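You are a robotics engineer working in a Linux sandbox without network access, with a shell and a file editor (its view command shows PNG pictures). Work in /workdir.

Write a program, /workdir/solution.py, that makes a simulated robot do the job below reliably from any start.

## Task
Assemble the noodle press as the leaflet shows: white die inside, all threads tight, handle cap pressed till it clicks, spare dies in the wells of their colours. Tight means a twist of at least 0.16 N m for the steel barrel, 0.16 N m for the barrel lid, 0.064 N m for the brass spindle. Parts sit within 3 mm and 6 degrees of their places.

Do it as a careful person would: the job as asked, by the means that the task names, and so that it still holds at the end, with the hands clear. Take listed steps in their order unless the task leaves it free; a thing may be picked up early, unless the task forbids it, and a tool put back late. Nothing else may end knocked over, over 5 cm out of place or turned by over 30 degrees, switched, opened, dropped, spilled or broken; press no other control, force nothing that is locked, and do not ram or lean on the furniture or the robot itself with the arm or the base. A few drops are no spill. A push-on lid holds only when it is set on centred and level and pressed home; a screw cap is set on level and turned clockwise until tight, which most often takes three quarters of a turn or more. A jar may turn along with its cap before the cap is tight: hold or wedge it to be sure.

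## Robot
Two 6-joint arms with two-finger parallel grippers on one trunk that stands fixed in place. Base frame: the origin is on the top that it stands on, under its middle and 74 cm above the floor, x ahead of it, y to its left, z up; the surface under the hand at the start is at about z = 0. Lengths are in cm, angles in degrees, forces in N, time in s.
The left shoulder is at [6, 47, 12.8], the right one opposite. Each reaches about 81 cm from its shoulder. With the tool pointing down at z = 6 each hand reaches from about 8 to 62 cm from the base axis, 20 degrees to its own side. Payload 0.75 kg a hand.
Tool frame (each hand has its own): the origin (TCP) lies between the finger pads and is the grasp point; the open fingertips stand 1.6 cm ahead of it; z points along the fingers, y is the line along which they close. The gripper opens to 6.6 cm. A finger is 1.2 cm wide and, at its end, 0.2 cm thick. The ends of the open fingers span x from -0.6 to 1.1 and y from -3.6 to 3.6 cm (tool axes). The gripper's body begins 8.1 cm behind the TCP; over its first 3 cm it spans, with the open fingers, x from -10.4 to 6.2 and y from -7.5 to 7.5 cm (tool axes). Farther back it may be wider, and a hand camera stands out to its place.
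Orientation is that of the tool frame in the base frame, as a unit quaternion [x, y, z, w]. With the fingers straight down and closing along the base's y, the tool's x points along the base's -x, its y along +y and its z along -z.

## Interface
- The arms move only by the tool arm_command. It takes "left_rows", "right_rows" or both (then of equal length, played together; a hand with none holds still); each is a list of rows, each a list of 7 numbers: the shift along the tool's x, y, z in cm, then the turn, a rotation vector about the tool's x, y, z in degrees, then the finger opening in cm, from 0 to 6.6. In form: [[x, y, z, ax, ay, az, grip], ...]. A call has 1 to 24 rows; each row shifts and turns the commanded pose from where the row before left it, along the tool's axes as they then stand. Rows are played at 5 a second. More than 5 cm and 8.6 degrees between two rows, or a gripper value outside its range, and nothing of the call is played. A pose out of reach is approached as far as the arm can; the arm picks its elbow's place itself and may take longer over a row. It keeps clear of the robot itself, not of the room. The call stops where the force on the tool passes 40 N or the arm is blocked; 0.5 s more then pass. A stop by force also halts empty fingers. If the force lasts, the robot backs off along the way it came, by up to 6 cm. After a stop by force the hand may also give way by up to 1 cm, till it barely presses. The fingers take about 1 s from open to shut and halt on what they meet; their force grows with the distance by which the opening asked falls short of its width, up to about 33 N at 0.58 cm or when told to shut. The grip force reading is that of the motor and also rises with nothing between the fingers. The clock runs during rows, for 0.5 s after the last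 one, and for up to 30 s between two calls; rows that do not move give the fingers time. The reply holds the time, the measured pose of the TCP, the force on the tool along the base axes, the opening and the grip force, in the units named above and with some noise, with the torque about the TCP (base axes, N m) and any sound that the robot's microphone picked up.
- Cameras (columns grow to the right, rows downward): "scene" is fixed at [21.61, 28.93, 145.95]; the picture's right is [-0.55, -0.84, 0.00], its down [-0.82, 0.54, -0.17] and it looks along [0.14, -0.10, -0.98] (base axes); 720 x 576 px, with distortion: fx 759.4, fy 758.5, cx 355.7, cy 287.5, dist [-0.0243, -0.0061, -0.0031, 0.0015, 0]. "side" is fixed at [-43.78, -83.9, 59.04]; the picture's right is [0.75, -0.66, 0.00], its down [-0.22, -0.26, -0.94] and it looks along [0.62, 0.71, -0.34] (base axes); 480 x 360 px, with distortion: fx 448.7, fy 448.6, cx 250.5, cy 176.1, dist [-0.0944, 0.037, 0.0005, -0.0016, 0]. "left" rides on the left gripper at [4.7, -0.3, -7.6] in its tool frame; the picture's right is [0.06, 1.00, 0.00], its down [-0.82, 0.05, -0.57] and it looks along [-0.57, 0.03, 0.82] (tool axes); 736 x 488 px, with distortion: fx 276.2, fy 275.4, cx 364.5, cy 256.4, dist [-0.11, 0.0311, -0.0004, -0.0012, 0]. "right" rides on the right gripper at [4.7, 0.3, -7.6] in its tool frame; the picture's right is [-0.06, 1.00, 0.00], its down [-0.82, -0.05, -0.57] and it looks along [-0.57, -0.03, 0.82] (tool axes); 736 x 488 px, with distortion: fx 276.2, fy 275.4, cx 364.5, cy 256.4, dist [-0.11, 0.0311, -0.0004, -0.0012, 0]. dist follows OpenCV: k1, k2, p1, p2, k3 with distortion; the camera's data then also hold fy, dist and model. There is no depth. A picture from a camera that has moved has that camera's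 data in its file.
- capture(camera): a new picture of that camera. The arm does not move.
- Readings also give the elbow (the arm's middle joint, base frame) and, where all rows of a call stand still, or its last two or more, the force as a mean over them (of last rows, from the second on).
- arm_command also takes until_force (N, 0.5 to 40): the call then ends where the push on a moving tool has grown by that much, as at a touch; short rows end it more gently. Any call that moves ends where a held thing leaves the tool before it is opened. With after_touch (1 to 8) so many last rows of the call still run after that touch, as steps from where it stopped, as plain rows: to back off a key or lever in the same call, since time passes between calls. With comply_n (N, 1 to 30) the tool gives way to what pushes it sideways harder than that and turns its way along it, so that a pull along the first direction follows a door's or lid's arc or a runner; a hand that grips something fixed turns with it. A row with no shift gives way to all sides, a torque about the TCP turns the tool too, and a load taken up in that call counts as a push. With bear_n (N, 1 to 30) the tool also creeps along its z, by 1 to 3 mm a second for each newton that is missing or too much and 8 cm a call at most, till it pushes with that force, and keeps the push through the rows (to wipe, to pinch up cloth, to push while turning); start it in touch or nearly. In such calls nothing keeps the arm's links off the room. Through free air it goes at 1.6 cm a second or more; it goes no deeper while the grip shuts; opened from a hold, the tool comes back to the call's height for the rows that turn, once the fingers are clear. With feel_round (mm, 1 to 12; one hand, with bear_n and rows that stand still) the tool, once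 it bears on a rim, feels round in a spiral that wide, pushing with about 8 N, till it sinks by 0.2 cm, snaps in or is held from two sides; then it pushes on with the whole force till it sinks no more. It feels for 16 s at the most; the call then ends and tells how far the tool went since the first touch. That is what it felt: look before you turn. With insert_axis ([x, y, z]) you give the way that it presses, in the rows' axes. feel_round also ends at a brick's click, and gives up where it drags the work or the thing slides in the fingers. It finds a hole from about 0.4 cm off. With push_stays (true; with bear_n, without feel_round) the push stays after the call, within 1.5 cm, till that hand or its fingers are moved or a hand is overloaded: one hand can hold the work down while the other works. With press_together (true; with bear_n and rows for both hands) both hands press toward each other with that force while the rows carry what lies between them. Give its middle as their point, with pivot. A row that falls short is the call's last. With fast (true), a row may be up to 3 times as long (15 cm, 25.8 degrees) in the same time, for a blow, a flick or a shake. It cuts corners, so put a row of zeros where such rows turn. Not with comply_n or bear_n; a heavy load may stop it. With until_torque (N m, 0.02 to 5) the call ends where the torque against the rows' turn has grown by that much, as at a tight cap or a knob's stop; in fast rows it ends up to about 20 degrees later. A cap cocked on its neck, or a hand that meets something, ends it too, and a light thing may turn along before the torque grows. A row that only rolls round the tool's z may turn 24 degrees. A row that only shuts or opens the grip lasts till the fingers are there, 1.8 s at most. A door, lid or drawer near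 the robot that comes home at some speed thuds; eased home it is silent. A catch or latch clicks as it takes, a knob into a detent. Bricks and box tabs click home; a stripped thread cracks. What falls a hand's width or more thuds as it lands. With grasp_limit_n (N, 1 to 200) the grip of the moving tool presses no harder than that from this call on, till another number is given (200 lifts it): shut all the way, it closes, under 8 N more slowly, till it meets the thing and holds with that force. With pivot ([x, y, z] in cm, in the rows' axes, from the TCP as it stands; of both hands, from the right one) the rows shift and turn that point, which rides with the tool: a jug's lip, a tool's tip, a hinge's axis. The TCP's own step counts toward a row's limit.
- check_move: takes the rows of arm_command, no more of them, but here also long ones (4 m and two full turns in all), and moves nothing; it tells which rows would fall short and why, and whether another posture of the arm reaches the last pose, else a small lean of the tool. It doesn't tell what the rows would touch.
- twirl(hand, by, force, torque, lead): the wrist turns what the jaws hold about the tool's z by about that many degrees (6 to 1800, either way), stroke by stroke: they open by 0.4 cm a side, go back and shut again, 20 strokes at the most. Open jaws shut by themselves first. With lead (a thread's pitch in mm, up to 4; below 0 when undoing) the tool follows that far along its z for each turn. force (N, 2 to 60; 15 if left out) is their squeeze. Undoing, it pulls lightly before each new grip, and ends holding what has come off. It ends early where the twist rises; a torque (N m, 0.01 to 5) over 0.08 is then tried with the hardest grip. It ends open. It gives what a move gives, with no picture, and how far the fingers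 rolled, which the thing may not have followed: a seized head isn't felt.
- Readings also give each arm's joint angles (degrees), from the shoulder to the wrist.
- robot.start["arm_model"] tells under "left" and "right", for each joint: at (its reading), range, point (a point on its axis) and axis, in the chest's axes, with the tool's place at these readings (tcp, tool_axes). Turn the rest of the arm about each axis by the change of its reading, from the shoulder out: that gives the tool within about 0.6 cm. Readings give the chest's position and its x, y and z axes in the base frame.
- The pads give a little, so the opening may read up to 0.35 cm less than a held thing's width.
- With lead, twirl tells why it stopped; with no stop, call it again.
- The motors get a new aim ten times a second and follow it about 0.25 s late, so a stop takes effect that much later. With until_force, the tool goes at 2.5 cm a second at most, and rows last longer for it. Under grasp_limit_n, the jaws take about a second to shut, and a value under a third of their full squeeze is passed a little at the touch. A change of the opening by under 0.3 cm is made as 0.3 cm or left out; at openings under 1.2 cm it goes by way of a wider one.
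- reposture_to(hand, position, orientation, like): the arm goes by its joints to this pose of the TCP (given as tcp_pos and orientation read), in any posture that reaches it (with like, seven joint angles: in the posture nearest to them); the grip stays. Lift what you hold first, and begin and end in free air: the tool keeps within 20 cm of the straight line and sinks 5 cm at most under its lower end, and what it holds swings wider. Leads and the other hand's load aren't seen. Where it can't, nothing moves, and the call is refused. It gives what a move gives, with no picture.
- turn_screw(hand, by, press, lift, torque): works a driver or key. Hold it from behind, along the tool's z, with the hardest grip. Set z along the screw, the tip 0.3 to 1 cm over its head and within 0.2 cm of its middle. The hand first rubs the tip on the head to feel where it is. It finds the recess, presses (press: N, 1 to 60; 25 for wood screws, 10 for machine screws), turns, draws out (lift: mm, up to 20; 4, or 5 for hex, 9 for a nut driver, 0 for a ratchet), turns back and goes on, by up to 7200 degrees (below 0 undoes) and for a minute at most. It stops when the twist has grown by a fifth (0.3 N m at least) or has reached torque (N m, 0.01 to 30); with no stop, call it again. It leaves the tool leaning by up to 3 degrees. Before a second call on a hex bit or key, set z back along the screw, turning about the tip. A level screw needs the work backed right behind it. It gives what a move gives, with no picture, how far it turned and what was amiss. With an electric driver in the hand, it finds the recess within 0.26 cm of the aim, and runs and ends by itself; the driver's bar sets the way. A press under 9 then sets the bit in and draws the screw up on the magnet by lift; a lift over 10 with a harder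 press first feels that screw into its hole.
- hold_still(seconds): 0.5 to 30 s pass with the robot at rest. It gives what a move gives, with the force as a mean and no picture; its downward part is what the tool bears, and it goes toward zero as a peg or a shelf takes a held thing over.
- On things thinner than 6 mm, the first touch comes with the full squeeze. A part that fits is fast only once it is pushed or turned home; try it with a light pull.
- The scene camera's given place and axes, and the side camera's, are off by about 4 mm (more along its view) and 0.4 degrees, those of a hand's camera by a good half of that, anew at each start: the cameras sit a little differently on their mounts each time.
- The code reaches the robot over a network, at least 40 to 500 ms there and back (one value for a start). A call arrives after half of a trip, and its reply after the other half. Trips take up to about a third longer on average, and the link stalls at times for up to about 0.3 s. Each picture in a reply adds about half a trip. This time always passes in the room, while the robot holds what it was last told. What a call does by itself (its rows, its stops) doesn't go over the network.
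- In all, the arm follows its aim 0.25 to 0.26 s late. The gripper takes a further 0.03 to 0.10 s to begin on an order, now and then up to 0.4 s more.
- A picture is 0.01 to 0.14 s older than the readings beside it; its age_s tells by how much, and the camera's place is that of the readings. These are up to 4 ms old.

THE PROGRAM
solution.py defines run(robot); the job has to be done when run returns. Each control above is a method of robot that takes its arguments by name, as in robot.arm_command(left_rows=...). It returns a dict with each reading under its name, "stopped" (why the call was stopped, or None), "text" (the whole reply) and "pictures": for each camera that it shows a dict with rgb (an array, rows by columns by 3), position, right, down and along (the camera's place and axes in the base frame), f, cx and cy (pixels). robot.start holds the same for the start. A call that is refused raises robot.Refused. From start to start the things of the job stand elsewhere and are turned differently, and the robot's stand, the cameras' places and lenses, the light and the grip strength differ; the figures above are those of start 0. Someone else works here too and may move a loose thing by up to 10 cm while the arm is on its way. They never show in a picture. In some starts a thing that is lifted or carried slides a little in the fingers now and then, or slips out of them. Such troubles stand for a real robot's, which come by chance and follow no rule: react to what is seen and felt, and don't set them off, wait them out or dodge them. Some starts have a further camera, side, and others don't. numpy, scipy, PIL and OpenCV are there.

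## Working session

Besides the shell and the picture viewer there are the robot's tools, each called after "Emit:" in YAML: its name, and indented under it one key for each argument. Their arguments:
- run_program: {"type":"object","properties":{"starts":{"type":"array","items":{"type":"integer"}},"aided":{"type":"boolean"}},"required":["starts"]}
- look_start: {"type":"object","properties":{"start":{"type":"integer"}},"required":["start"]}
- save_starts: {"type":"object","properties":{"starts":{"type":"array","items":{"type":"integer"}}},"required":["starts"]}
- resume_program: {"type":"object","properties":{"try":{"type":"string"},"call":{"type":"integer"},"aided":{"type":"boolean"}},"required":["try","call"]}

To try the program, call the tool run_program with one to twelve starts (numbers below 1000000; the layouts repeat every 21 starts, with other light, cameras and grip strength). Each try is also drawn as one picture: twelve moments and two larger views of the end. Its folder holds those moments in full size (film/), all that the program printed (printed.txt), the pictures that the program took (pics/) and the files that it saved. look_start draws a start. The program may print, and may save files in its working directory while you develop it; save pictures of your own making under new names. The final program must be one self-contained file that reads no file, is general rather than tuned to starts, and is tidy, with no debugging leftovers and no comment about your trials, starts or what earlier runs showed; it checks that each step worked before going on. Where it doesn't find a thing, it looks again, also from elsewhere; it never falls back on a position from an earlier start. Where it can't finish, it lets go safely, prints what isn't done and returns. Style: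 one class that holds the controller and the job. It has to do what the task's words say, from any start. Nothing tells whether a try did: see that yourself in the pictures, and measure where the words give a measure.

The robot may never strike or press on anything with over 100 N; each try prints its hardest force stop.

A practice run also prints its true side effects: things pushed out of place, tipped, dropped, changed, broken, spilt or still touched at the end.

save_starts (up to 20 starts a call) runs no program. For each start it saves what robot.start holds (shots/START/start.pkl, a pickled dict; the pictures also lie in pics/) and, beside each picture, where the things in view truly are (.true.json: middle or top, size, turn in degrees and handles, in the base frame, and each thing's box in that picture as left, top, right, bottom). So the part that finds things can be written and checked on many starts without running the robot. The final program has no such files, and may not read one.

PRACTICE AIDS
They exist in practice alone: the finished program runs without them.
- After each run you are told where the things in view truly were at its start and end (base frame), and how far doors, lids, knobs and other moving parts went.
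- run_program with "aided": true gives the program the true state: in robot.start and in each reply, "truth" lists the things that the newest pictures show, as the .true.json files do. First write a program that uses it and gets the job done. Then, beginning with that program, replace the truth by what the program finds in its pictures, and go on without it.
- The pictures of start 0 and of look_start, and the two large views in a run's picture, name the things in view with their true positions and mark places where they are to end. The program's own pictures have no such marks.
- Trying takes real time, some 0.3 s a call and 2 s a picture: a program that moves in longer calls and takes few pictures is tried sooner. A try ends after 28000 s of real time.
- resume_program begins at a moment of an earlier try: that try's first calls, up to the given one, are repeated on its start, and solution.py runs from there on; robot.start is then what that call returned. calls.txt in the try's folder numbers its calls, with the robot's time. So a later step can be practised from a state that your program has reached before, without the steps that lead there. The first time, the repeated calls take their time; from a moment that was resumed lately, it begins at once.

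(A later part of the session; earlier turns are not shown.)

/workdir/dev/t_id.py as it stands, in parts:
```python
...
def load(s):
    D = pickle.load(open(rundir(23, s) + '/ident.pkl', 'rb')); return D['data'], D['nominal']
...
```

```bash
cd /workdir && cat src/e_arm.py src/f_grips.py src/b_parts.py
```

```text
# ---------------------------------------------------------------- arm and hand

OPEN = 6.6
TIPS = 1.6              # how far the fingertips stand ahead of the TCP
LOWEST = np.array([-130, -60, 11, -100, 14, -168])
HIGHEST = np.array([130, 77, 152, 100, 120, 168])
STIFFNESS = np.array([43, 265, 227, 10.4, 37, 10.4]) * 100 * np.radians(1) ** 2     # N cm a degree, for each degree

# How far an arm's joints, its camera's mount and its base may be off what is read.
DOUBTS = (2, 1.5, 1.5, 4, 4, 4), (0.13, 0.13, 0.28, 0.2, 0.2, 0.2), (0.25, 0.25, 0.2, 0.4, 0.4, 0.01)

# Corners of a shut finger, on the side of +y.
FINGER = np.array([(-0.3, 0, 1.6), (0.9, 0, 1.6), (-0.3, 0.3, 1.6), (0.9, 0.3, 1.6),
                   (-2.8, 0, -5.5), (2.8, 0, -5.5), (-2.8, 4.2, -5.5), (2.8, 4.2, -5.5),
                   (-2.8, 0, -8.1), (2.8, 0, -8.1), (-2.8, 4.2, -8.1), (2.8, 4.2, -8.1)])


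def links(arm, q):
    """Poses of elbow, wrist and tool at the joint angles q."""
    q = np.moveaxis(q, -1, 0)
    elbow = arm.root @ rz(q[0]) @ ry(q[1]) @ shift(z=arm.lengths[0])
    wrist = elbow @ ry(q[2]) @ shift(z=arm.lengths[1])
    return elbow, wrist, wrist @ rz(q[3]) @ ry(q[4]) @ rz(q[5]) @ shift(z=arm.lengths[2])


def forward(arm, q):
    return links(arm, q)[2]


def inverse(arm, T):
    """Joint angles of a tool pose, with the elbow up; a pose out of reach gets a straight arm."""
    upper, fore, hand = arm.lengths
    T = inv(arm.root) @ T
    way = T[..., :3, 3] - hand * T[..., :3, 2]
    bend = np.arccos(np.clip((norm(way) ** 2 - upper ** 2 - fore ** 2) / (2 * upper * fore), -1, 1))
    lift = np.arctan2(norm(way[..., :2]), way[..., 2]) - np.arctan2(fore * np.sin(bend), upper + fore * np.cos(bend))
    rest = ry(-np.degrees(lift + bend)) @ rz(-heading(way)) @ T
    return np.degrees(np.stack([np.radians(heading(way)), lift, bend, np.arctan2(rest[..., 1, 2], rest[..., 0, 2]),
                                np.arccos(np.clip(rest[..., 2, 2], -1, 1)),
                                np.arctan2(rest[..., 2, 1], -rest[..., 2, 0])], -1))


def strain(arm, T):
    """How awkward a true tool pose is for the arm; infinite where it is out of reach."""
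    q = inverse(arm, T) - arm.offset
    room = np.minimum(q - LOWEST, HIGHEST - q)
    cost = (np.maximum(1 - room / [20, 10, 16, 60, 20, 40], 0) ** 2).sum(-1)
    return np.where((room > 0).all(-1), cost, np.inf)


def block(corner, other, spacing):
    return np.array(list(product(*[np.linspace(a, b, int(np.ceil(abs(b - a) / spacing)) + 1)
                                   for a, b in zip(corner, other)])))


def hand_balls(width):
    """Balls (x, y, z, radius) that fill the hand, in the tool frame, with a margin that grows from the tips back."""
    finger = []
    for z in (1.5, 1.1, 0.5, -0.3, -1.3, -2.5, -4, -5.5, -7):
        low, high, thick = (np.interp(-z, [-TIPS, 5.5], FINGER[rows, axis]) for rows, axis in (([0, 4], 0), ([1, 5], 0), ([2, 6], 1)))
        radius = min(thick / 2, TIPS - z, 1.0)
        for x, y in product(np.linspace(low + radius, high - radius, 3), (radius, thick - radius)):
            finger.append((x, y + width / 2, z, radius))
    body = np.vstack([block((-2.2, -4.2, -9.4), (2.2, 4.2, -12), 2.2), block((-9.1, -1.2, -9.6), (-4, 1.2, -12), 2.6),
                      block((4.9, -0.8, -7.6), (4.9, 0.8, -9), 2)])
    wrist = [(0, 0, z, 3.8) for z in (-14, -17, -20)]
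    balls = np.vstack([finger, np.array(finger) * [1, -1, 1, 1], np.c_[body, np.full(len(body), 1.4)], wrist])
    balls[:, 3] += np.clip(0.05 * (1 - balls[:, 2]), 0, 0.5)
    return balls


def finger_mask(view, width):
    """Which pixels of a hand's camera, posed in the tool frame, are free of the fingers."""
    free = np.ones(view.free.shape, np.uint8)
    for side in (-1, 1):
        points = (FINGER + [0, width / 2, 0]) * [1, side, 1]
        points = np.vstack([np.linspace(a, b, 16) for a, b in product(points[:4], points[4:])])
        local = apply(inv(view.T), points)
        uv = pixels(view, points[norm(local[:, :2]) < 3 * local[:, 2]])
        cv2.fillConvexPoly(free, cv2.convexHull(uv.astype(np.int32)), 0)
    return cv2.erode(free, np.ones((5, 5), np.uint8))


def trail(q, play):
    """How far the joints' aims have to lead their angles; play runs from -1 to 1 with the way each joint turns."""
    load = 43 * np.sin(np.radians(q[1])) + 30 * np.sin(np.radians(q[1] + q[2]))
    sag = np.array([0, 0.79 - 0.0272 * load, 0, 0, 0, 0])
    return sag + play * np.array([0.15, 0.37 + 0.0139 * load, 0.41, 0.24, 0.26, 0.22])


def joint_line(a, b):
    return np.linspace(a, b, int(np.abs((b - a) * [1, 1, 1, 0.5, 0.5, 0.3]).max() / 1.2) + 2)


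def straight_line(arm, A, B):
    step = step_of(inv(A) @ B)
    count = int(max(norm(step[:3]) / 0.5, norm(step[3:]) / 2)) + 2
    return inverse(arm, np.array([A @ nudge(share * step) for share in np.linspace(0, 1, count)]))


# ---------------------------------------------------------------- grips

def grips(site, width, reach, leans, cost=0.0, aside=0.25, spare=1.4, firm=True):
    """Ways to close the fingers along the y of a site on a part, with their tips reach beyond it."""
    return [Record(T=site @ ry(lean) @ DOWN @ shift(-aside, 0, reach - TIPS), width=width, cost=cost + (lean / 60) ** 2,
                   opening=min(width + spare, OPEN), firm=firm) for lean in leans]


def leans(most, step=15):
    return np.arange(-most, most + 1, step)


GRIPS = {
    'bowl': [g for a in (0, 180) for g in grips(shift(0, 5.0, 3.3) @ rx(-18) @ rz(a), 0.4, 0.7, leans(30))],
    'pillar': [*grips(shift(z=4.9), 1.8, 1.1, leans(30)), *grips(shift(z=4.7), 1.8, 0.4, leans(90), 0.2)],
    'bridge': [g for a in range(-90, 90, 30) for g in grips(shift(z=1.5) @ rz(90 + a), 4.9, 0.35, [0], abs(a) / 100)
               + grips(shift(z=1.62) @ rz(90 + a), 4.9, 0.3, [-15, 15], 0.3 + abs(a) / 100)],
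    'die': [*grips(shift(z=1.3), 4.2, 0.42, [0]), *grips(shift(z=1.35), 4.2, 0.25, leans(30), 0.1),
            *grips(shift(z=1), 4.2, 0.3, leans(45), 0.3)],
    'barrel': grips(shift(z=4.3), 5, 1.3, leans(45)),
    'piston': grips(shift(z=3.3), 1.4, 0.5, leans(30, 10), spare=0.9) + grips(shift(z=2.8), 1.4, 0.6, leans(45), 0.3),
    'lid': [*grips(shift(z=0.7), 5.8, 0.5, [0]), *grips(shift(z=0.85), 5.8, 0.25, leans(45), 0.1),
            *grips(shift(z=2), 2.39, 0.36, [0], 0.6), *grips(shift(z=2.1), 2.39, 0.3, [-15, 15], 0.7)],
    'spindle': [*grips(shift(z=3.25), 2.56, 0.5, leans(90, 10)),
                *(g for z, width, reach in ((3.25, 2.56, 0.2), (1.7, 1.16, 0.25), (4.7, 1.4, 0.3)) for a in (0, 180)
                  for g in grips(shift(z=z) @ ry(90) @ rz(a), width, reach, leans(30), 3, spare=1, firm=False))],
    'handle': [*grips(shift(z=0.65), 2.5, 0.5, [0]), *grips(shift(z=0.8), 2.5, 0.3, leans(30), 0.1),
               *(g for x, roll in product((-3.3, 3.3), (30, 50, 70, -30, -50, -70))
                 for g in grips(shift(x, 0, 0.6) @ rx(roll), 1.14, 0.25, [-20, 0, 20], 0.5, spare=1, firm=False))],
    'cap': [*grips(shift(z=0.75), 2, 0.55, [0]), *grips(shift(z=0.85), 2, 0.3, leans(45), 0.1)],
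}

TWISTS = {kind: grips(shift(z=z), width, reach, leans(24, 8), aside=0.1)
          for kind, z, width, reach in (('barrel', 4.3, 5, 1.3), ('lid', 0.65, 5.8, 0.45), ('spindle', 3.2, 2.56, 0.55))}


def symmetries(kind):
    """The turns that leave a part as it was."""
    turns = rz(np.arange(0, 360, 15 if kind in ROUND else 180))
    if kind in ('pillar', 'handle'):
        return np.vstack([turns, turns @ about((0, 0, middle(kind)), rx(180))])
    return turns


def eased(arm, T):
    """The tool pose T, leaning about its fingertips as little as brings it well within reach."""
    tips = apply(T, [0, 0, TIPS])
    outward = rz(heading(tips - arm.shoulder))
    for lean in range(0, 40, 2):
        leaned = about(tips, outward @ ry(-lean) @ inv(outward)) @ T
        if inverse(arm, leaned)[2] - arm.offset[2] > LOWEST[2] + 6:
            return leaned
    return T


def tippings(part):
    """How a part may be tipped as it is set down: a handle that was found on its hub's rim drops flat from there."""
    if part.kind == 'handle' and tilt(part.T) > 20:
        return [about((0, -1.25 * side, 0), rx(35 * side)) for side in (-1, 1)]
    return [np.eye(4)]


def lies(kind):
    """The ways in which a part may lie on a level."""
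    if kind == 'spindle':
        return rz(np.arange(0, 360, 30)) @ ry(90)
    if kind == 'pillar':
        return np.array([rz(0), *(rz(np.arange(0, 180, 30)) @ ry(90))])
    return rz(np.arange(0, 180, 180 if kind in ROUND else 30))


# ---------------------------------------------------------------- the press and its parts

PLATE = 1.38            # height of the foot's plate
SPAN = 7.6              # from the press's axis to each pillar
WELLS = {'red': (-8.8, 6.6), 'green': (-8.8, 0), 'yellow': (-8.8, -6.6)}
ROD = [(0, 1.2), (0.44, 1.2), (0.44, 2.6), (0.57, 2.6), (0.57, 5.62), (0.39, 5.8), (0, 5.8)]
SHAFT = [(0, 0), (0.39, 0), (0.58, 0.27), (0.58, 2.65), (1.28, 2.65), (1.28, 3.8)]
TIP = [(0.39, 4.95), (0.39, 5.7), (0.29, 5.85), (0, 5.85)]

# Each thread's lead, its turns, and the torque to be read at the end: what is asked and a margin for the wrist's friction.
THREADS = {'barrel': (0.3, 2, 0.28), 'lid': (0.3, 2, 0.28), 'spindle': (0.15, 6, 0.18)}

# The leaflet's steps: a part and its colour, what carries it and its place on that,
# how much higher than that place it is set on, and how far it has to be lowered for that.
STEPS = [('bowl', 'white', 'foot', shift(z=PLATE), 0, 0.4),
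         ('pillar', 'steel', 'foot', shift(0, -SPAN, 1.47), 0, 1.2),
         ('pillar', 'steel', 'foot', shift(0, SPAN, 1.47), 0, 1.2),
         ('bridge', 'steel', 'foot', shift(z=7.17) @ rz(90), 0, 1.2),
         ('die', 'white', 'bridge', shift(z=1.05), 0, 0.7),
         ('barrel', 'steel', 'bridge', shift(z=1.07), 0.6, 1),
         ('piston', 'orange', 'bridge', shift(z=2.66), 0.9, 3.3),
         ('lid', 'steel', 'bridge', shift(z=6.06), 0.6, 0.3),
         ('spindle', 'brass', 'bridge', shift(z=6.63), 0.9, 0.85),
         ('handle', 'steel', 'bridge', shift(z=10.43), 0, 2.05),
         ('cap', 'black', 'bridge', shift(z=11.63), 0.2, 0.65),
         *(('die', tint, 'foot', shift(*xy, 1.44), 0, 0.4) for tint, xy in WELLS.items())]

# Each shape stands on its origin, the way up that it has in the press; the foot's origin is on the press's axis.
SHAPES = {
    'board': [prism(rectangle(-17, 17, -37, 37), 0, 1.2, floor=False)],
    'foot': [prism(rectangle(-11.8, 6, -9.98, 9.98, 1.8), 0, 1.24, floor=False),
             lathe([(3.01, PLATE), (3.25, PLATE), (3.25, 1.77), (3.01, 1.77)]),
             *[lathe([(0.62, PLATE), (1.26, PLATE), (1.26, 2.66), (0.62, 2.66)], shift(0, y), mute=[0])
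               for y in (-SPAN, SPAN)],
             *[lathe([(0, PLATE), (2.51, PLATE), (2.51, 1.85), (2.26, 1.85), (2.26, 1.44), (0, 1.44)], shift(*xy))
               for xy in WELLS.values()]],
    'holder': [lathe([(0.6, 0), (1.25, 0), (1.25, 2.2), (0.6, 2.2)], mute=[0])],
    'bowl': [lathe([(0, 0), (2.72, 0), (2.77, 0.25), (3.99, 1.17), (4.99, 2.47), (5.51, 3.97), (5.32, 4.1),
                    (4.69, 2.57), (3.69, 1.37), (2.44, 0.55), (0, 0.55)])],
    'pillar': [lathe([(0, 0), (0.38, 0), (0.51, 0.25), (0.51, 1.19), (0.9, 1.19), (0.9, 5.71), (0.51, 5.71),
                      (0.51, 6.65), (0.38, 6.9), (0, 6.9)])],
    'bridge': [lathe([(1.68, 0), (3.1, 0), (3.1, 1.07), (2.46, 1.07), (2.46, 1.76), (2.26, 1.76), (2.26, 1.05),
                      (1.68, 1.05)]),
               *[lathe([(0.57, 0), (1.5, 0), (1.5, 1.07), (0.57, 1.07)], shift(x)) for x in (-SPAN, SPAN)],
               *[prism(rectangle(x, x + 4, -1.17, 1.17), 0, 1.071, mute=[1, 3]) for x in (-6.7, 2.7)]],
    'die': [lathe([(0, 0), (2, 0), (2.1, 0.1), (2.1, 1.35), (2.05, 1.56), (0, 1.56)])],
    'barrel': [lathe([(2.55, 0), (2.9, 0), (2.9, 1.12), (2.5, 1.32), (2.5, 5.8), (2.26, 5.8), (2.26, 0.9),
                      (2.55, 0.9)])],
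    'piston': [lathe([(0, 0), (2, 0), (2.1, 0.1), (2.1, 0.78), (0.69, 0.78), (0.69, 3.66), (0.6, 3.8), (0, 3.8)])],
    'lid': [lathe([(2.55, 0), (2.9, 0), (2.9, 1.3), (2.7, 1.5), (1.2, 1.5), (1.2, 2.3), (0.77, 2.3), (0.77, 0.85),
                   (2.55, 0.85)], mute=[7])],
    'spindle': [lathe([*SHAFT, (0.7, 3.8), (0.7, 4.95), *TIP], mute=[2, 3])],
    'hexagon': [lathe([*SHAFT, (0, 3.8)], mute=[2, 3]), prism(hexagon(0.755), 3.8, 4.95), lathe([(0, 4.95), *TIP])],
    'handle': [lathe([(0.74, 0), (1.25, 0), (1.25, 1.2), (0.74, 1.2)], mute=[0]),
               *[lathe(ROD, shift(z=0.6) @ ry(a), mute=[1]) for a in (-90, 90)]],
    'cap': [lathe([(0, 0), (1, 0), (1, 1.2), (0.7, 1.5), (0, 1.5)])],
}

# Colours as the logarithms of green over red and blue over red.
TINTS = {'steel': (0.04, 0.04), 'white': (0.04, 0.04), 'black': (0, 0), 'wood': (-0.33, -0.87), 'brass': (-0.26, -1.13),
         'orange': (-0.54, -1.37), 'red': (-0.88, -0.97), 'green': (0.55, 0.14), 'yellow': (-0.07, -0.95)}
PLAINEST_FIRST = ('bowl', 'bridge', 'barrel', 'lid', 'die', 'piston', 'handle', 'cap', 'spindle', 'holder', 'pillar')
ROUND = ('bowl', 'pillar', 'die', 'barrel', 'piston', 'lid', 'spindle', 'cap', 'holder')


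def thing(kind, T=None, tint=None, **more):
    name = tint + ' die' if kind == 'die' and tint else kind
    return Record(kind=kind, tint=tint, name=name, shape=SHAPES[kind], T=T, **more)


def fixture(name, *solids, T=np.eye(4)):
    return Record(kind=name, name=name, shape=list(solids), T=T)


def surroundings(board):
    """What the arms keep out of, round a board at that pose."""
    return [fixture('walls', prism(rectangle(-80, 60, 52.5, 90), 0, 90), prism(rectangle(37, 60, -80, 80), 0, 90), T=board),
            fixture('leaflet', prism([(17.4, 0), (37.4, 0), (37.4, 27.5)], -52, -8.5, rx(90)), T=board),
            fixture('cloth', prism(rectangle(-16, 9, -60, -42), 0, 2.5), T=board)]


TABLE = fixture('table', prism(rectangle(-60, 100, -90, 90), -20, 0))
POST = fixture('post', lathe([(0, 0), (6, 0), (6, 4), (3.5, 10), (3.5, 90), (0, 90)]))
WORK_AREA = np.array([(1, -44), (66, 58)])
ANYTHING = fixture('whatever may lie about', prism(rectangle(0, 70, -46, 60), 0, 8.5))
```

```bash
cd /workdir && cat dev/hooks.py dev/lg.py dev/off.py dev/show.py dev/ed.py dev/full.py dev/t_s.py
```

```text
# ======== development hooks (not part of the final program)
import os as _os, pickle as _pickle, time as _time, types as _types, traceback as _tb
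np.set_printoptions(linewidth=200, suppress=True, precision=2)
def _plain(a): return Record(**{k: v for k, v in vars(a).items() if k not in ('base', 'held', 'lens')})
class _Out(_pickle.Pickler):
    def persistent_id(self, o):
        if isinstance(o, _types.FunctionType) and globals().get(o.__name__) is o: return ('f', o.__name__)
        for k, v in SHAPES.items():
            if o is v: return ('s', k)
        if isinstance(o, np.ndarray) and o.ndim == 3 and o.shape[0] > 400 and o.shape[2] == 3: return ('i', cv2.imencode('.jpg', np.clip(o, 0, 255).astype(np.uint8), [cv2.IMWRITE_JPEG_QUALITY, 97])[1].tobytes())
        if isinstance(o, np.ndarray) and o.shape == (488, 736): return ('m', cv2.imencode('.png', o)[1].tobytes())
class _In(_pickle.Unpickler):
    def persistent_load(self, p):
        if p[0] == 'i': return cv2.imdecode(np.frombuffer(p[1], np.uint8), 1).astype(np.float32)
        if p[0] == 'm': return cv2.imdecode(np.frombuffer(p[1], np.uint8), 0)
        return globals()[p[1]] if p[0] == 'f' else SHAPES[p[1]]
class _Counting:
    def __init__(self, robot, d): self._r, self._d, self.start, self.Refused = robot, d, robot.start, getattr(robot, 'Refused', Exception)
    def __getattr__(self, name):
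        def f(**kw):
            d = self._d; r = getattr(self._r, name)(**kw); d.ncall += 1; d.now = r.get('time', d.now); d.reply = r
            extra = {k: v for k, v in kw.items() if 'rows' not in k}
            text = ' '.join(l for l in r['text'].split('\n') if not l.startswith(('left', 'right', 'chest', 'time')))
            if name != 'capture' and (r['stopped'] or text.strip() not in ('', 'ok')): d.log(name, r['stopped'], '|', text, {k: r[k] for k in r if 'sound' in k or 'heard' in k} or '')
            return r
        return f
class Dev(NoodlePress):
    SKIP = ('robot', 'logf', 'moves', 'reply', 't0')
    def __init__(self, robot, restore=None, log=True):
        self.moves = []; self.nview = 0; self.ncall = 0; self.tag = ''; self.now = 0; self.t0 = _time.time(); self.logf = None
        if log:
            _os.makedirs('obs', exist_ok=True); self.logf = open('log.txt', 'w')
        if restore:
            self.__dict__.update(_In(open(restore, 'rb')).load()); self.robot = robot and _Counting(robot, self)
            for arm in self.arms: arm.moves = getattr(arm, 'moves', 0)
            for p in self.parts: p.tries = getattr(p, 'tries', 0)
            if robot:
                for arm in self.arms: self.read(arm, robot.start)
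        else: super().__init__(_Counting(robot, self))
    def log(self, *a):
        print('[%d %.0fs]' % (self.ncall, self.now), *['%.2f' % x if isinstance(x, (float, np.floating)) else x for x in a], file=self.logf, flush=True)
    note = log
    def save(self, name, views=False):
        state = {k: v for k, v in vars(self).items() if k not in self.SKIP}
        if not views: state.update(views=[], sights=[Record(**{**vars(s), 'view': None}) for s in self.sights])
        _Out(open('ck_%s.pkl' % name, 'wb')).dump(state); self.log('CHECKPOINT', name)
    def follow(self, arm, path, *a, **kw):
        stop = super().follow(arm, path, *a, **kw)
        self.moves.append(dict(side=arm.side, call=self.ncall, goal=path[-1] - arm.offset, start=path[0] - arm.offset, q=arm.q, aim=inverse(arm.nominal, arm.aim), stop=stop, kw=kw, force=arm.force, held=arm.held and arm.held.name))
        return stop
    def look(self, arm):
        v = super().look(arm)
        pic = dict(self.reply['pictures'][arm.side]); pic['rgb'] = cv2.imencode('.png', pic['rgb'])[1]
        _pickle.dump(dict(pic=pic, side=arm.side, T=v.T, q=v.q, width=arm.width, tool=self.tool(arm), tag=self.tag, call=self.ncall, held=arm.held and arm.held.name, hold=arm.hold,
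                          free=cv2.imencode('.png', v.free)[1], things=[(t.name, t.kind, t.T) for t in self.things], truth=self.reply.get('truth')), open('obs/%03d.pkl' % self.nview, 'wb'))
        if self.tag: self.log('view', self.nview)
        v.number = self.nview; self.nview += 1
        return v
    def dump(self):
        _pickle.dump(dict(moves=self.moves, arms=[_plain(a) for a in self.arms], foot=self.foot and self.foot.T,
                          sights=[(s.arm.side, s.q, s.weight, s.seen) for s in self.sights]), open('obs/end.pkl', 'wb'))
    def mount(self, part):
        self.save('%d' % self.ncall); self.log('MOUNT', part.name); super().mount(part)
    def recover(self):
        self.save('%d' % self.ncall); self.log('RECOVER'); super().recover()
    def get_bearings(self):
        if self.foot.T is None:
            super().get_bearings(); self.save('%d' % self.ncall)
            self.log('STOCK', '; '.join('%s %.2f' % (t.name, t.score) + (' MISSING' if t.T is None else '') for t in self.things[2:]), '| ', self.left.offset, self.right.offset)
    def part(self, name, k=0): return [p for p in self.parts if p.name == name][k]
    def truth(self, name):
        for t in (self.reply.get('truth') or {}).get('things', []) if isinstance(self.reply.get('truth'), dict) else (self.reply.get('truth') or []):
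            if name.split()[-1] in t['name'] and name.split()[0] in t['name']: self.log('truth', t['name'], t['centre'], t['yaw'], t['tilt'])
    def feel(self, arm, most, step=0.25):
        T0 = self.tool(arm)
        for k in range(1, int(most / step) + 1):
            T = shift(z=-k * step) @ T0; self.slide(arm, T, rest=1, free=False); lag = (self.tool(arm) - T)[2, 3]
            if lag > 0.2: break
        self.log('felt', k, lag, step_of(inv(self.foot.T) @ (arm.held.T if arm.held else self.tool(arm))), arm.force, arm.width)
    def adopt(self, arm, grip=None):
        T = arm.aim = forward(arm.nominal, arm.q + trail(arm.q, 0)); arm.moves = 0
        if grip is not None: arm.grip = grip
        self.call(arm, 'reposture_to', hand=arm.side, position=list(T[:3, 3]), orientation=list(Rotation.from_matrix(T[:3, :3]).as_quat()), like=[float(x) for x in getattr(self, 'reply', self.robot.start)[arm.side + '_joint angles']])
"""lg.py RUN START [from to] : compact log; without a range only the lines round troubles"""
import sys, re, glob
L = open(glob.glob('/workdir/runs/%03d_start%s/log.txt' % (int(sys.argv[1]), sys.argv[2]))[0]).read().split('\n')
def short(l):
    l = re.sub(r'\s+', ' ', l).replace('; the commanded pose is now the measured one', ''); l = re.sub(r'^\[(\d+) \d+s\]', r'\1', l).replace('[ ', '[').replace(' ]', ']')
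    return l.split(' | ')[0][:150] if 'arm_command stop' in l else l[:260 if 'STOCK' in l else 150]
L = [short(l) for l in L if 'CHECKPOINT' not in l and l.strip()]
if len(sys.argv) > 3:
    pat = sys.argv[5] if len(sys.argv) > 5 else '.'
    for l in L:
        m = re.match(r'\d+', l)
        if (not m or int(sys.argv[3]) <= int(m[0]) <= int(sys.argv[4])) and re.search(pat, l): print(l)
else:
    show, seen = set(), set()
    for k, l in enumerate(L):
        if 'TROUBLE' in l and l.split('TROUBLE')[1] not in seen: seen.add(l.split('TROUBLE')[1]); show |= set(range(k - 4, k + 1))
        if 'STOCK' in l or not l[0].isdigit(): show.add(k)
    for k in sorted(show): print(L[k])
"""offline helpers: the sources plus loading of logged views"""
import glob, pickle, sys, time
exec(''.join(open(f).read() for f in sorted(glob.glob('/workdir/src/*.py')) + ['/workdir/dev/hooks.py']))
sys.path.insert(0, '/workdir/dev')
from montage import montage
np.set_printoptions(linewidth=200, suppress=True, precision=2)
def rundir(run, start=None): return sorted(glob.glob('/workdir/runs/%03d_start%s' % (run, '*' if start is None else start)))[0]
def obs(d, k):
    o = pickle.load(open('%s/obs/%03d.pkl' % (d, k), 'rb')); o['pic']['rgb'] = cv2.imdecode(o['pic']['rgb'], 1)
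    v = make_view(o['pic']); v.T = o['T']; v.free = cv2.imdecode(o['free'], 0); v.o = Record(**o); v.rgb = o['pic']['rgb']; v.number = k; v.q = o['q']
    return v
def allobs(d, tag=None):
    out = []
    for f in sorted(glob.glob(d + '/obs/[0-9][0-9][0-9].pkl')):
        if tag is None or pickle.load(open(f, 'rb'))['tag'].startswith(tag): out.append(obs(d, int(f[-7:-4])))
    return out
def end(d): return pickle.load(open(d + '/obs/end.pkl', 'rb'))
def known(v, *names): return [thing(k, T, n) for n, k, T in v.o.things if T is not None and (not names or n in names or k in names)]
def draw(v, things=(), hiders=(), box=None, size=None, mask=True, gain=1.0, spacing=4):
    img = np.clip(v.rgb[:, :, ::-1] * gain, 0, 255).astype(np.uint8).copy()
    if mask: cv2.drawContours(img, cv2.findContours(1 - v.free, cv2.RETR_LIST, cv2.CHAIN_APPROX_SIMPLE)[0], -1, (255, 0, 255), 1)
    uv = outline(v, things, hiders, spacing)[1] if things else np.zeros((0, 2))
    A = np.eye(3)[:2]
    if size:
        if box is None: box = (*(uv.min(0) + uv.max(0)) / 2, np.ptp(uv, axis=0).max() * 0.65 + 6) if len(uv) else (368, 244, 368)
        z = size / 2 / box[2]; A = np.array([[z, 0, size / 2 - z * box[0]], [0, z, size / 2 - z * box[1]]])
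        img = cv2.warpAffine(img, A, (size, size), flags=cv2.INTER_CUBIC)
    for u in uv @ A[:, :2].T + A[:, 2]: cv2.circle(img, tuple((u * 16).round().astype(int).tolist()), 13, (0, 255, 0), -1, cv2.LINE_AA, 4)
    return img
def restored(run, start, name='stock'): return Dev(None, '%s/ck_%s.pkl' % (rundir(run, start), name), log=False)
"""show.py RUN START [-s size] [-b u,v,half] [-n] views... : crops of logged views with the model overlay"""
from off import *
import argparse
p=argparse.ArgumentParser(); p.add_argument('run',type=int); p.add_argument('start'); p.add_argument('views',type=int,nargs='+'); p.add_argument('-s',type=int,default=400); p.add_argument('-b',default='368,170,170'); p.add_argument('-n',action='store_true'); p.add_argument('-c',type=int,default=3); p.add_argument('-g',type=float,default=1.2)
a=p.parse_args(); d=rundir(a.run,a.start); tiles=[]
for k in a.views:
    v=obs(d,k); T=[] if a.n else [t for t in known(v) if t.kind!='board' and norm(t.T[:3,3]-v.T[:3,3])<30]
    img=draw(v,T,box=tuple(map(float,a.b.split(','))),size=a.s,mask=False,gain=a.g,spacing=5); cv2.putText(img,str(k),(4,16),0,.6,(0,0,255),2); tiles.append(img)
while len(tiles)%a.c: tiles.append(0*tiles[0])
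cv2.imwrite('/workdir/out/m.png',np.vstack([np.hstack(tiles[i:i+a.c]) for i in range(0,len(tiles),a.c)]))
import re
def sub(f, a, b):
    f = '/workdir/src/' + {'a': 'a_geometry', 'b': 'b_parts', 'c': 'c_vision', 'd': 'd_search', 'e': 'e_arm', 'f': 'f_grips', 'g': 'g_control', 'h': 'h_job'}[f] + '.py'
    s = open(f).read(); assert s.count(a) == 1, (f, s.count(a), a); open(f, 'w').write(s.replace(a, b))
def method(f, name, new):
    """replaces a whole method or function"""
    f = '/workdir/src/' + {'a': 'a_geometry', 'b': 'b_parts', 'c': 'c_vision', 'd': 'd_search', 'e': 'e_arm', 'f': 'f_grips', 'g': 'g_control', 'h': 'h_job'}[f] + '.py'
    L = open(f).read().split('\n'); i = next(k for k, l in enumerate(L) if re.match(r'(    )?def %s\(' % name, l)); ind = len(L[i]) - len(L[i].lstrip())
    j = i + 1
    while j < len(L) and (not L[j].strip() or len(L[j]) - len(L[j].lstrip()) > ind): j += 1
    while not L[j - 1].strip(): j -= 1
    if new is None:
        while j < len(L) - 1 and not L[j].strip(): j += 1
    open(f, 'w').write('\n'.join(L[:i] + ([] if new is None else new.strip('\n').split('\n')) + L[j:]))
def run(robot):
    d = Dev(robot); d.tag = 'job'
    try: d.assemble()
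    except Exception: d.log(_tb.format_exc()); print('CRASH')
    finally:
        d.dump(); print('real %.0f robot %.0f calls %d' % (_time.time() - d.t0, d.now, d.ncall))
"""t_s.py RUN START CK kind [v0 v1]: candidates of a search, offline"""
exec(open("/workdir/dev/off.py").read())
run, s, ck, kind = int(sys.argv[1]), sys.argv[2], sys.argv[3], sys.argv[4]
d = restored(run, s, ck); D = rundir(run, s)
V = [obs(D, k) for k in range(int(sys.argv[5]), int(sys.argv[6]) + 1)] if len(sys.argv) > 5 else [v for v in allobs(D) if v.o.call <= int(ck)]
for v in V: v.arm = d.left if v.o.side == 'left' else d.right; v.T = d.camera(v.arm, v.q)
part = d.part(kind); _l, _h, _w = locate, has_tint, d.lies_well
def has_tint(p, *a):
    r = _h(p, *a); c = colour(p, *a) + 1; print('cand', centre(p), 'tilt %.0f' % tilt(p.T), r, np.log(c[1:] / c[0])); return r
def locate(p, *a):
    r = _l(p, *a); print('   score %.2f' % r[0], r[1] is not None and (centre(posed(p, r[1])), round(tilt(r[1])), _w(posed(p, r[1]), a[-1]))); return r
t = time.time(); d.search([part], V, *WORK_AREA); print(len(V), part.score, time.time() - t)
```

```bash
cd /workdir && cat src/c_vision.py src/d_search.py
```

```text
# ---------------------------------------------------------------- pictures

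def make_view(picture):
    u, _, vt = np.linalg.svd(np.array([picture['right'], picture['down'], picture['along']], float).T)
    T = shift(*picture['position'])
    T[:3, :3] = u @ vt
    image = cv2.GaussianBlur(picture['rgb'].astype(np.float32), (0, 0), 0.6)
    return Record(T=T, image=image, free=np.ones(image.shape[:2], np.uint8),
                  focal=np.array([picture['f'], picture.get('fy', picture['f'])]),
                  centre=np.array([picture['cx'], picture['cy']]),
                  lens=np.array(picture.get('dist', np.zeros(5)), float))


def pixels(view, points):
    """Where points of the base frame show in a view."""
    local = apply(inv(view.T), points)
    depth = np.maximum(local[..., 2], 1e-3)
    x, y = local[..., 0] / depth, local[..., 1] / depth
    k1, k2, p1, p2, k3 = view.lens
    r2 = np.minimum(x * x + y * y, 9)
    gain = 1 + r2 * (k1 + r2 * (k2 + r2 * k3))
    return np.stack([x * gain + 2 * p1 * x * y + p2 * (r2 + 2 * x * x),
                     y * gain + p1 * (r2 + 2 * y * y) + 2 * p2 * x * y], -1) * view.focal + view.centre


def shown(view, uv):
    """Which pixels lie in the picture and off the fingers."""
    size = np.array(view.free.shape[::-1])
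    at = np.clip(uv, 0, size - 1).round().astype(int)
    return ((uv > 3) & (uv < size - 4)).all(-1) & (view.free[at[..., 1], at[..., 0]] > 0)


def worth(view, points):
    """How well a view shows things that stand at these points: 1 from near and above, 0 not at all."""
    way = view.T[:3, 3] - points
    near = np.clip((48 - norm(way)) / 18, 0, 1)
    steep = np.clip((unit(way)[..., 2] - 0.55) / 0.25, 0, 1)
    return near * steep * shown(view, pixels(view, points)) * shown(view, pixels(view, points + [0, 0, 4]))


def sample(image, uv):
    return cv2.remap(image, np.clip(uv, -1e4, 1e4).astype(np.float32), None, cv2.INTER_CUBIC,
                     borderMode=cv2.BORDER_REPLICATE)


def outline(view, things, hiders=(), spacing=4):
    """The edge points of things that a view shows, with their pixels and the edges' normals there."""
    eye = view.T[:3, 3]
    found = [edges(t, eye, spacing * norm(t.T[:3, 3] - eye) / view.focal[0]) for t in things]
    points, ways, off = (np.vstack(column) for column in zip(*found))
    uv = pixels(view, points)
    keep = shown(view, uv)
    keep[keep] = ~hidden([*things, *hiders], off[keep], eye)
    along = unit(pixels(view, points[keep] + 0.01 * ways[keep]) - uv[keep])
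    return points[keep], uv[keep], np.stack([-along[:, 1], along[:, 0]], 1)


def edge_peaks(view, uv, normals, reach):
    """Offsets and strengths of the clearest picture edges along each normal."""
    offsets = np.arange(-reach - 1, reach + 1.1, 0.5)
    line = uv[:, None] + offsets[:, None] * normals[:, None]
    side = (normals[:, ::-1] * [1.2, -1.2])[:, None]
    left, middle, right = (sample(view.image, line + k * side) for k in (-1, 0, 1))
    mean = (left + middle + right) / 3
    across = np.sqrt(((mean[:, 2:] - mean[:, :-2]) ** 2).mean(2))
    along = np.sqrt(((right - left)[:, 2:-2] ** 2).mean(2)) / 2.4
    a, b, c = across[:, :-2], across[:, 1:-1], across[:, 2:]
    peak = (b > a) & (b >= c)
    where = np.where(peak, offsets[2:-2] + 0.25 * (a - c) / np.minimum(a - 2 * b + c, -1e-6), 0)
    contrast = np.maximum(b - 1.5 * along, 0) / (2 + 0.03 * mean[:, 2:-2].mean(2))
    strength = peak * contrast ** 2 / (1 + contrast ** 2) * (1 + 0.15 * np.log1p(contrast))
    best = np.argsort(-strength, 1)[:, :4]
    return np.take_along_axis(where, best, 1), np.take_along_axis(strength, best, 1)


def match(where, strength, expected, blur):
    """For each model edge, the offset of the picture edge near it and the trust in that."""
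    weight = strength * np.exp(-0.5 * ((where - expected[:, None]) / blur) ** 2)
    total = weight.sum(1)
    return (weight * where).sum(1) / (total + 1e-9), total / (total + 0.15)


def fit(things, views, frame, spread, hiders=(), blurs=(4, 2.5, 1.5, 1, 0.7), start=np.zeros(6)):
    """Moves things as one till their edges lie on those of the views.

    spread tells how far they may be off, as a shift and a turn in frame.  The result holds the
    motion, the share of edges that were matched, their count and the fit's information matrix.
    """
    prior = np.diag(1 / np.array(spread, float) ** 2)
    step, axes = np.array(start, float), frame[:3, :3]
    for blur in blurs:
        motion = frame @ nudge(step) @ inv(frame)
        moved = [posed(t, motion @ t.T) for t in things]
        rows = []
        for view in views:
            points, uv, normals = outline(view, moved, hiders)
            if len(points):
                slope = np.stack([((pixels(view, points + 1e-3 * a) - uv) * normals).sum(1) for a in axes.T], 1) / 1e-3
                lever = apply(inv(frame), points) - step[:3]
                rows.append((np.hstack([slope, np.radians(np.cross(lever, slope))]),
                             *edge_peaks(view, uv, normals, int(2.5 * blur + 1))))
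        if not rows:
            return Record(motion=np.eye(4), step=step, score=0, count=0, information=prior)
        slopes, where, strength = (np.vstack(column) for column in zip(*rows))
        change = np.zeros(6)
        for _ in range(6):
            offset, trust = match(where, strength, slopes @ change, blur)
            weighted = slopes.T * trust / (2 * blur) ** 2
            change = np.linalg.solve(weighted @ slopes + prior, weighted @ offset - prior @ step)
        step = step + change
    trust = match(where, strength, slopes @ change, 0.8)[1]
    return Record(motion=frame @ nudge(step) @ inv(frame), step=step, score=trust.mean(), count=len(trust),
                  information=weighted @ slopes + prior)


def edge_field(image):
    """Per pixel, the direction of the edge through it (doubled, as a vector) times its clearness."""
    gx, gy = (cv2.Sobel(image, cv2.CV_32F, *order, scale=0.125) for order in ((1, 0), (0, 1)))
    field = np.stack([(gx * gx - gy * gy).mean(2), (2 * gx * gy).mean(2)], -1)
    return field / ((gx * gx + gy * gy).mean(2) + (2 + 0.03 * image.mean(2)) ** 2)[..., None]


def aim_view(view, things, reach):
    """Turns a view whose direction is up to reach pixels off, so that it meets the things' edges."""
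    field = cv2.GaussianBlur(edge_field(view.image) * view.free[..., None], (0, 0), 2)
    field = np.pad(field, ((reach, reach), (reach, reach), (0, 0)))
    best = -np.inf
    for roll in np.arange(-8, 8.1, 2):
        _, uv, normals = outline(posed(view, view.T @ rz(roll)), things, spacing=6)
        votes = np.zeros((2 * reach + 1, 2 * reach + 1), np.float32)
        for (u, v), (c, s) in zip(uv.round().astype(int), normals):
            votes += field[v:v + 2 * reach + 1, u:u + 2 * reach + 1] @ np.float32([c * c - s * s, 2 * c * s])
        if len(uv) and votes.max() > best:
            best, seen = votes.max(), (roll, uv.mean(0), np.unravel_index(votes.argmax(), votes.shape))
    if best > -np.inf:
        roll, middle, (v, u) = seen
        was, now = (unit(np.r_[(p - view.centre) / view.focal, 1]) for p in (middle, middle + [u - reach, v - reach]))
        view.T = view.T @ rz(roll) @ nudge(np.r_[0, 0, 0, np.degrees(np.cross(now, was))])


def largest_patch(mask):
    """The convex hull of the largest patch in a mask."""
    mask = cv2.morphologyEx(np.uint8(mask), cv2.MORPH_OPEN, np.ones((3, 3)))
    hull = np.zeros_like(mask)
    patches = cv2.findContours(mask, cv2.RETR_EXTERNAL, cv2.CHAIN_APPROX_SIMPLE)[0]
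    if patches:
        cv2.fillConvexPoly(hull, cv2.convexHull(max(patches, key=cv2.contourArea)), 1)
    return hull > 0


# ---------------------------------------------------------------- finding parts

CELL, LAYER = 0.2, 0.4


def edge_volume(views, low, high, top):
    """For each height, how well the views agree on a level edge at each place, and its direction."""
    grid = np.stack(np.meshgrid(np.arange(low[0], high[0], CELL), np.arange(low[1], high[1], CELL), [0.0],
                                indexing='ij'), -1)[:, :, 0]
    heights = np.arange(0, top, LAYER)
    field = np.zeros((len(heights), 2, *grid.shape[:2]), np.float32)
    weights = np.full((len(heights), 1, *grid.shape[:2]), 0.4, np.float32)
    for view in views:
        useful = np.argwhere(worth(view, grid[::5, ::5]) > 0) * 5
        if not len(useful):
            continue
        rows, columns = (slice(max(a - 15, 0), b + 15) for a, b in zip(useful.min(0), useful.max(0)))
        patch, image = grid[rows, columns], cv2.GaussianBlur(view.image, (0, 0), 0.8)
        way = view.T[:3, 3] - patch
        weight = np.clip((48 - norm(way)) / 18, 0, 1) * np.clip((unit(way)[..., 2] - 0.5) / 0.3, 0, 1)
        for k, z in enumerate(heights):
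            uv = pixels(view, patch + [0, 0, z])
            seen = weight * cv2.erode(np.uint8(shown(view, uv)), np.ones((3, 3)))
            field[k, :, rows, columns] += edge_field(sample(image, uv)).transpose(2, 0, 1) * seen
            weights[k, 0, rows, columns] += seen
    return Record(grid=grid, field=field / weights)


def stance_scores(volume, part):
    """How well the part, shifted to each cell of the volume, matches the edges there."""
    eye = np.array([0.1, 0.2, 300])
    points, ways, off = edges(part, eye, 0.45)
    keep = ~hidden([part], off, eye) & (norm(ways[:, :2]) > 0.6)
    size = volume.grid.shape[:2]
    scores = np.zeros(size, np.float32)
    cells = np.round(points[keep] / [CELL, CELL, LAYER]).astype(int)
    for (i, j, k), (c, s) in zip(cells, unit(ways[keep, :2])):
        if 0 <= k < len(volume.field):
            here = tuple(slice(max(-d, 0), max(n - max(d, 0), 0)) for d, n in zip((i, j), size))
            there = tuple(slice(max(d, 0), max(n + min(d, 0), 0)) for d, n in zip((i, j), size))
            scores[here] += np.float32(c * c - s * s) * volume.field[k, 0][there]
            scores[here] -= np.float32(2 * c * s) * volume.field[k, 1][there]
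    return scores / max(len(cells), 1)


def stances(kind, board_yaw):
    """The ways in which a part may be turned as it lies about: flat, or propped on the board's edge."""
    if kind in ('bridge', 'handle'):
        return [rz(a) for a in range(0, 180, 6)]
    if kind in ('pillar', 'spindle'):
        return [rz(0), *(rz(a) @ ry(90) for a in range(0, 180 if kind == 'pillar' else 360, 12))]
    if kind in ('die', 'piston', 'lid', 'barrel'):
        return [rz(0), *(rz(board_yaw + a) @ ry(lean) for a in range(0, 360, 90) for lean in (17, 30))]
    return [rz(0)]


def resting(part, height):
    """The part's pose when it is lowered onto a level at that height."""
    return shift(z=height - apply(part.T, corners(part))[:, 2].min()) @ part.T


def explain(volume, known):
    """Takes the edges of a known thing out of the volume."""
    near = norm(volume.grid[..., :2] - centre(known)[:2]) < norm(corners(known)).max() + 1
    for k, layer in enumerate(volume.field):
        layer[:, near] *= np.min([gaps([known], volume.grid[near] + [0, 0, k * LAYER + dz], 1) for dz in (-0.6, 0, 0.6)], 0) > 0.3


def without(view, known):
    """A copy of the view that is blind along the edges of known things."""
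    view = Record(**{**vars(view), 'free': view.free.copy()})
    for u, v in outline(view, known, spacing=2.5)[1].round().astype(int).tolist():
        cv2.circle(view.free, (u, v), 2, 0, -1)
    return view


def candidates(volume, kind, turns, levels, count):
    """Places where a part best matches the volume, each with its likeliest poses.

    levels are pairs of a height on which the part may rest and the cells where it may do so.
    """
    poses, scores = [], []
    for R, (level, cells) in product(turns, levels):
        if cells.any():
            poses.append(resting(thing(kind, R @ shift(z=-middle(kind))), level))
            scores.append(stance_scores(volume, thing(kind, poses[-1])) * cells)
    scores, found = np.array(scores), []
    best = scores.max(0)
    while len(found) < count and best.max() > 0.06:
        near = norm(volume.grid - volume.grid[np.unravel_index(best.argmax(), best.shape)]) < 1.6
        local = scores[:, near]
        found.append([shift(*volume.grid[near][local[k].argmax()]) @ poses[k] for k in np.argsort(-local.max(1))[:4]])
        best[near] = -1
    return found


def locate(part, poses, views, known):
    """The best fit of a part to the views from any of these poses, and its score."""
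    if part.kind == 'handle':
        poses = [poses[0] @ about((0, 0, 0.6), rx(roll)) for roll in (0, 45, 90, -45)]
    if part.kind == 'spindle':
        poses = [*poses, about(centre(posed(part, poses[0])), rz(180)) @ poses[0]]
    best = 0, None
    for T in poses:
        point = centre(posed(part, T))
        seen = best_views(views, point)
        found = fit([posed(part, T)], seen, shift(*point), [0.4, 0.4, 0.4, 10, 10, 10], known)
        if found.score > best[0] and found.count > 25:
            best = found.score, levelled(part.kind, found.motion @ T)
        if found.score < 0.3 and T is poses[0]:
            break
    return best


def has_tint(part, views, hiders):
    red, green, blue = colour(part, views, hiders) + 1
    miss = {name: norm(np.log([green / red, blue / red]) - tint) for name, tint in TINTS.items()}
    if part.kind == 'die':
        return min(('white', 'orange', *WELLS), key=miss.get) == part.tint and miss[part.tint] < 0.6
    return miss[part.tint] < (0.6 if part.tint in ('steel', 'brass') else 0.4) and (part.tint != 'black' or green < 115)


@cache
def middle(kind):
    return corners(thing(kind))[:, 2].max() / 2


def centre(part):
    return apply(part.T, [0, 0, middle(part.kind)])


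def levelled(kind, T):
    """The same pose of a round part, turned about its own axis till its y is level."""
    if kind not in ROUND:
        return T @ about((0, 0, 0.6), rx(180)) if kind == 'handle' and tilt(T) > 90 else T
    if kind == 'pillar' and tilt(T) > 90:
        T = T @ about((0, 0, middle(kind)), rx(180))
    return shift(*T[:3, 3]) @ rz(heading(T[:3, 2]) if tilt(T) > 1e-3 else 0) @ ry(tilt(T))


def best_views(views, point, count=6):
    values = np.array([worth(view, point[None])[0] / norm(view.T[:3, 3] - point) for view in views])
    return [views[k] for k in np.argsort(-values)[:count] if values[k] > 0]


def colour(part, views, hiders=()):
    """The median colour of a part's upward faces."""
    points, ways = [], np.arange(0, 360, 20)
    for s in part.shape[:1]:
        for a, b, normal in zip(s.a[s.real], s.b[s.real], s.normal[s.real]):
            for share in (np.arange(int(norm(b - a) / 0.3)) + 0.5) / max(int(norm(b - a) / 0.3), 1):
                r, z = a + share * (b - a) + 0.03 * normal
                ring = part.T @ s.at @ rz(ways)
                points.append(apply(ring, [r, 0, z])[ring[:, 2, :3] @ [normal[0], 0, normal[1]] > 0.5])
    points, colours = np.vstack(points), [np.zeros((0, 3))]
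    for view in views:
        uv = pixels(view, points)
        keep = shown(view, uv) & ~hidden([part, *hiders], points, view.T[:3, 3])
        if keep.any():
            colours.append(sample(view.image, uv[keep][None])[0])
    colours = np.vstack(colours)
    return np.median(colours, 0) if len(colours) else np.zeros(3)
```

```bash
cd /workdir && python3 dev/lg.py 25 7 0 9999 'grip|stroke|TROUBLE|MOUNT|RECOVER|tight|sits|stop' | sed -n '18,110p' | cut -c1-140
```

```text
211 MOUNT white die
218 grip white die -0.17 [-0.06 -0.04 0.16 0.07 0.32 0.22]
238 sits white die 0.88 116 [-0.03 0.06 0.16 -0.52 -0.97 0.01]
238 MOUNT barrel
243 grip barrel 0.01 [0.14 -0.01 0.06 0.04 0.28 0.21]
257 stroke 140 lean 14.34 [-53.79 51.48 34.06 11.42 88.79 -67.6]
271 grip barrel -0.03 [0.07 -0.02 0.44 -0.27 -0.04 0.08]
271 stroke 170 lean 8.05 [-52.18 60.27 17.96 6.77 101.68 -79.46]
272 arm_command stopped in row 4 (left hand): the torque grew by the amount asked
292 grip barrel -0.01 [0.02 -0.03 -0.21 -0.1 0.14 -0.29]
292 stroke 160 lean 7.86 [-52.15 60.7 16.13 6.59 102.93 -79.65]
293 arm_command stopped in row 3 (left hand): the torque grew by the amount asked
313 TROUBLE the fingers do not get round the barrel
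313 RECOVER
315 sits barrel 0.71 272 [-0.16 -0.12 0.06 -1.52 1.44 0.01]
315 MOUNT barrel
326 grip barrel -0.02 [0.02 0. -0.11 0.18 -0.03 0.04]
326 stroke 160 lean 8.03 [-52.12 59.48 18.93 6.67 101.02 -79.21]
340 grip barrel -0.03 [-0.01 0.01 -0.41 0.51 0.07 -0.09]
340 stroke 160 lean 7.95 [-52.07 59.05 19.42 6.52 100.66 -79.34]
341 arm_command stopped in row 6 (left hand): the torque grew by the amount asked
345 arm_command stopped in row 17 (left hand): the torque grew by the amount asked
356 tight 257.33
357 sits barrel 0.78 244 [0.02 -0.01 -0.02 0.22 0.68 0.]
357 MOUNT piston
362 grip piston -0.14 [0.11 -0.02 0.13 -0.52 -0.26 0.08]
391 sits piston 0.82 74 [0.04 0. 0.04 0.31 -0.5 -0.]
391 MOUNT lid
394 TROUBLE the lid is not where it was
394 RECOVER
406 MOUNT lid
411 grip lid 0.00 [0. 0.01 0. -0.15 0.04 0.05]
430 grip lid 0.00 [-0.14 0.09 -0.2 -0.34 -0.18 -0.06]
443 stroke 120 lean 15.36 [-53.83 48.94 33.76 10.98 88.96 -52.51]
460 grip lid 0.00 [0.16 0.01 0.57 -0.71 0.26 0.15]
460 stroke 140 lean 7.78 [-52.17 59.09 16.15 6.22 103.19 -64.59]
476 TROUBLE the fingers do not get round the lid
476 RECOVER
478 sits lid 0.81 344 [-0.01 0.01 0.09 -0.17 -0. -0.]
478 MOUNT lid
488 TROUBLE the fingers do not get round the lid
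488 RECOVER
490 sits lid 0.78 305 [-0.03 0. -0.17 -0.14 -0.11 0.]
490 MOUNT lid
500 TROUBLE the fingers do not get round the lid
500 RECOVER
502 sits lid 0.80 302 [-0.01 0.01 0.41 -0.09 -0.13 -0.]
508 sits lid 0.79 867 [0.01 0.01 0.09 -0.17 0.01 0.01]
508 MOUNT lid
519 grip lid -0.01 [0.24 0.09 0.12 -0.26 0.21 0.35]
519 stroke 140 lean 7.79 [-52.16 57.55 18.44 6.04 101.97 -64.14]
536 TROUBLE the fingers do not get round the lid
536 RECOVER
538 sits lid 0.31 334 [-0.39 0.14 0.18 -4.06 -3.49 0.04]
544 sits lid 0.14 863 [0. -0.21 -0.16 -1.23 -1.31 0.02]
544 MOUNT lid
670 TROUBLE the lid is not to be found
```

```bash
cd /workdir && python3 dev/lg.py 25 7 519 546 | cut -c1-140; cat runs/025_start7/calls.txt | sed -n '528,540p' | cut -c1-200; cat runs/025_start7/printed.txt | tail -20; python3 - <<'E'
import pickle,glob
for f in sorted(glob.glob('/workdir/runs/025_start7/obs/[0-9]*.pkl')):
    o=pickle.load(open(f,'rb'))
    if 470<o['call']<548: print(f[-7:-4],o['call'],end='; ')
E
```

```text
519 grip lid -0.01 [0.24 0.09 0.12 -0.26 0.21 0.35]
519 stroke 140 lean 7.79 [-52.16 57.55 18.44 6.04 101.97 -64.14]
521 tw 85 85.34 z 16.53 [-0.14 -0.18 0.] 5.79
522 tw 140 140.23 z 16.40 [-0.16 -0.22 0.05] 5.79
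536 TROUBLE the fingers do not get round the lid
536 RECOVER
538 view 86
538 carrier bridge 0.29 403 [-0.39 -0.31 -0.01 0. -0.01 1.07]
538 sits lid 0.31 334 [-0.39 0.14 0.18 -4.06 -3.49 0.04]
540 view 87
542 view 88
544 view 89
544 carrier bridge 0.17 783 [-0.39 0.33 -0.01 0.02 -0. -1.52]
544 sits lid 0.14 863 [0. -0.21 -0.16 -1.23 -1.31 0.02]
544 askew lid 0.20 [-0.57 1.1 -0.39 29.08 8.95 1.04]
544 MOUNT lid
528 1110.2 s arm_command
529 1111.7 s arm_command
530 1113.3 s arm_command
531 1114.9 s arm_command
532 1116.4 s arm_command
533 1118.0 s arm_command
534 1119.8 s arm_command
535 1121.8 s arm_command
536 1123.1 s arm_command
537 1125.1 s arm_command
538 1125.2 s capture
539 1131.3 s arm_command
540 1131.4 s capture
Trouble: the left arm was stopped in row 7 (left hand): the held thing left the tool; the commanded pose is now the measured one.
Trouble: the fingers do not get round the barrel.
Trouble: the lid is not where it was.
Trouble: the fingers do not get round the lid.
Trouble: the fingers do not get round the lid.
Trouble: the fingers do not get round the lid.
Trouble: the fingers do not get round the lid.
Trouble: the lid is not to be found.
Giving up: the lid is not to be found.
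Not done: lid, spindle, handle, cap, red die, green die, yellow die.
real 2099 robot 1414 calls 672
080 478; 081 490; 082 502; 083 504; 084 506; 085 508; 086 538; 087 540; 088 542; 089 544; 090 547; 
```

```bash
cd /workdir && python3 dev/show.py 25 7 85 86 87 88 89 90 -s 420 -b 368,200,200
```

```text
(no output)
```

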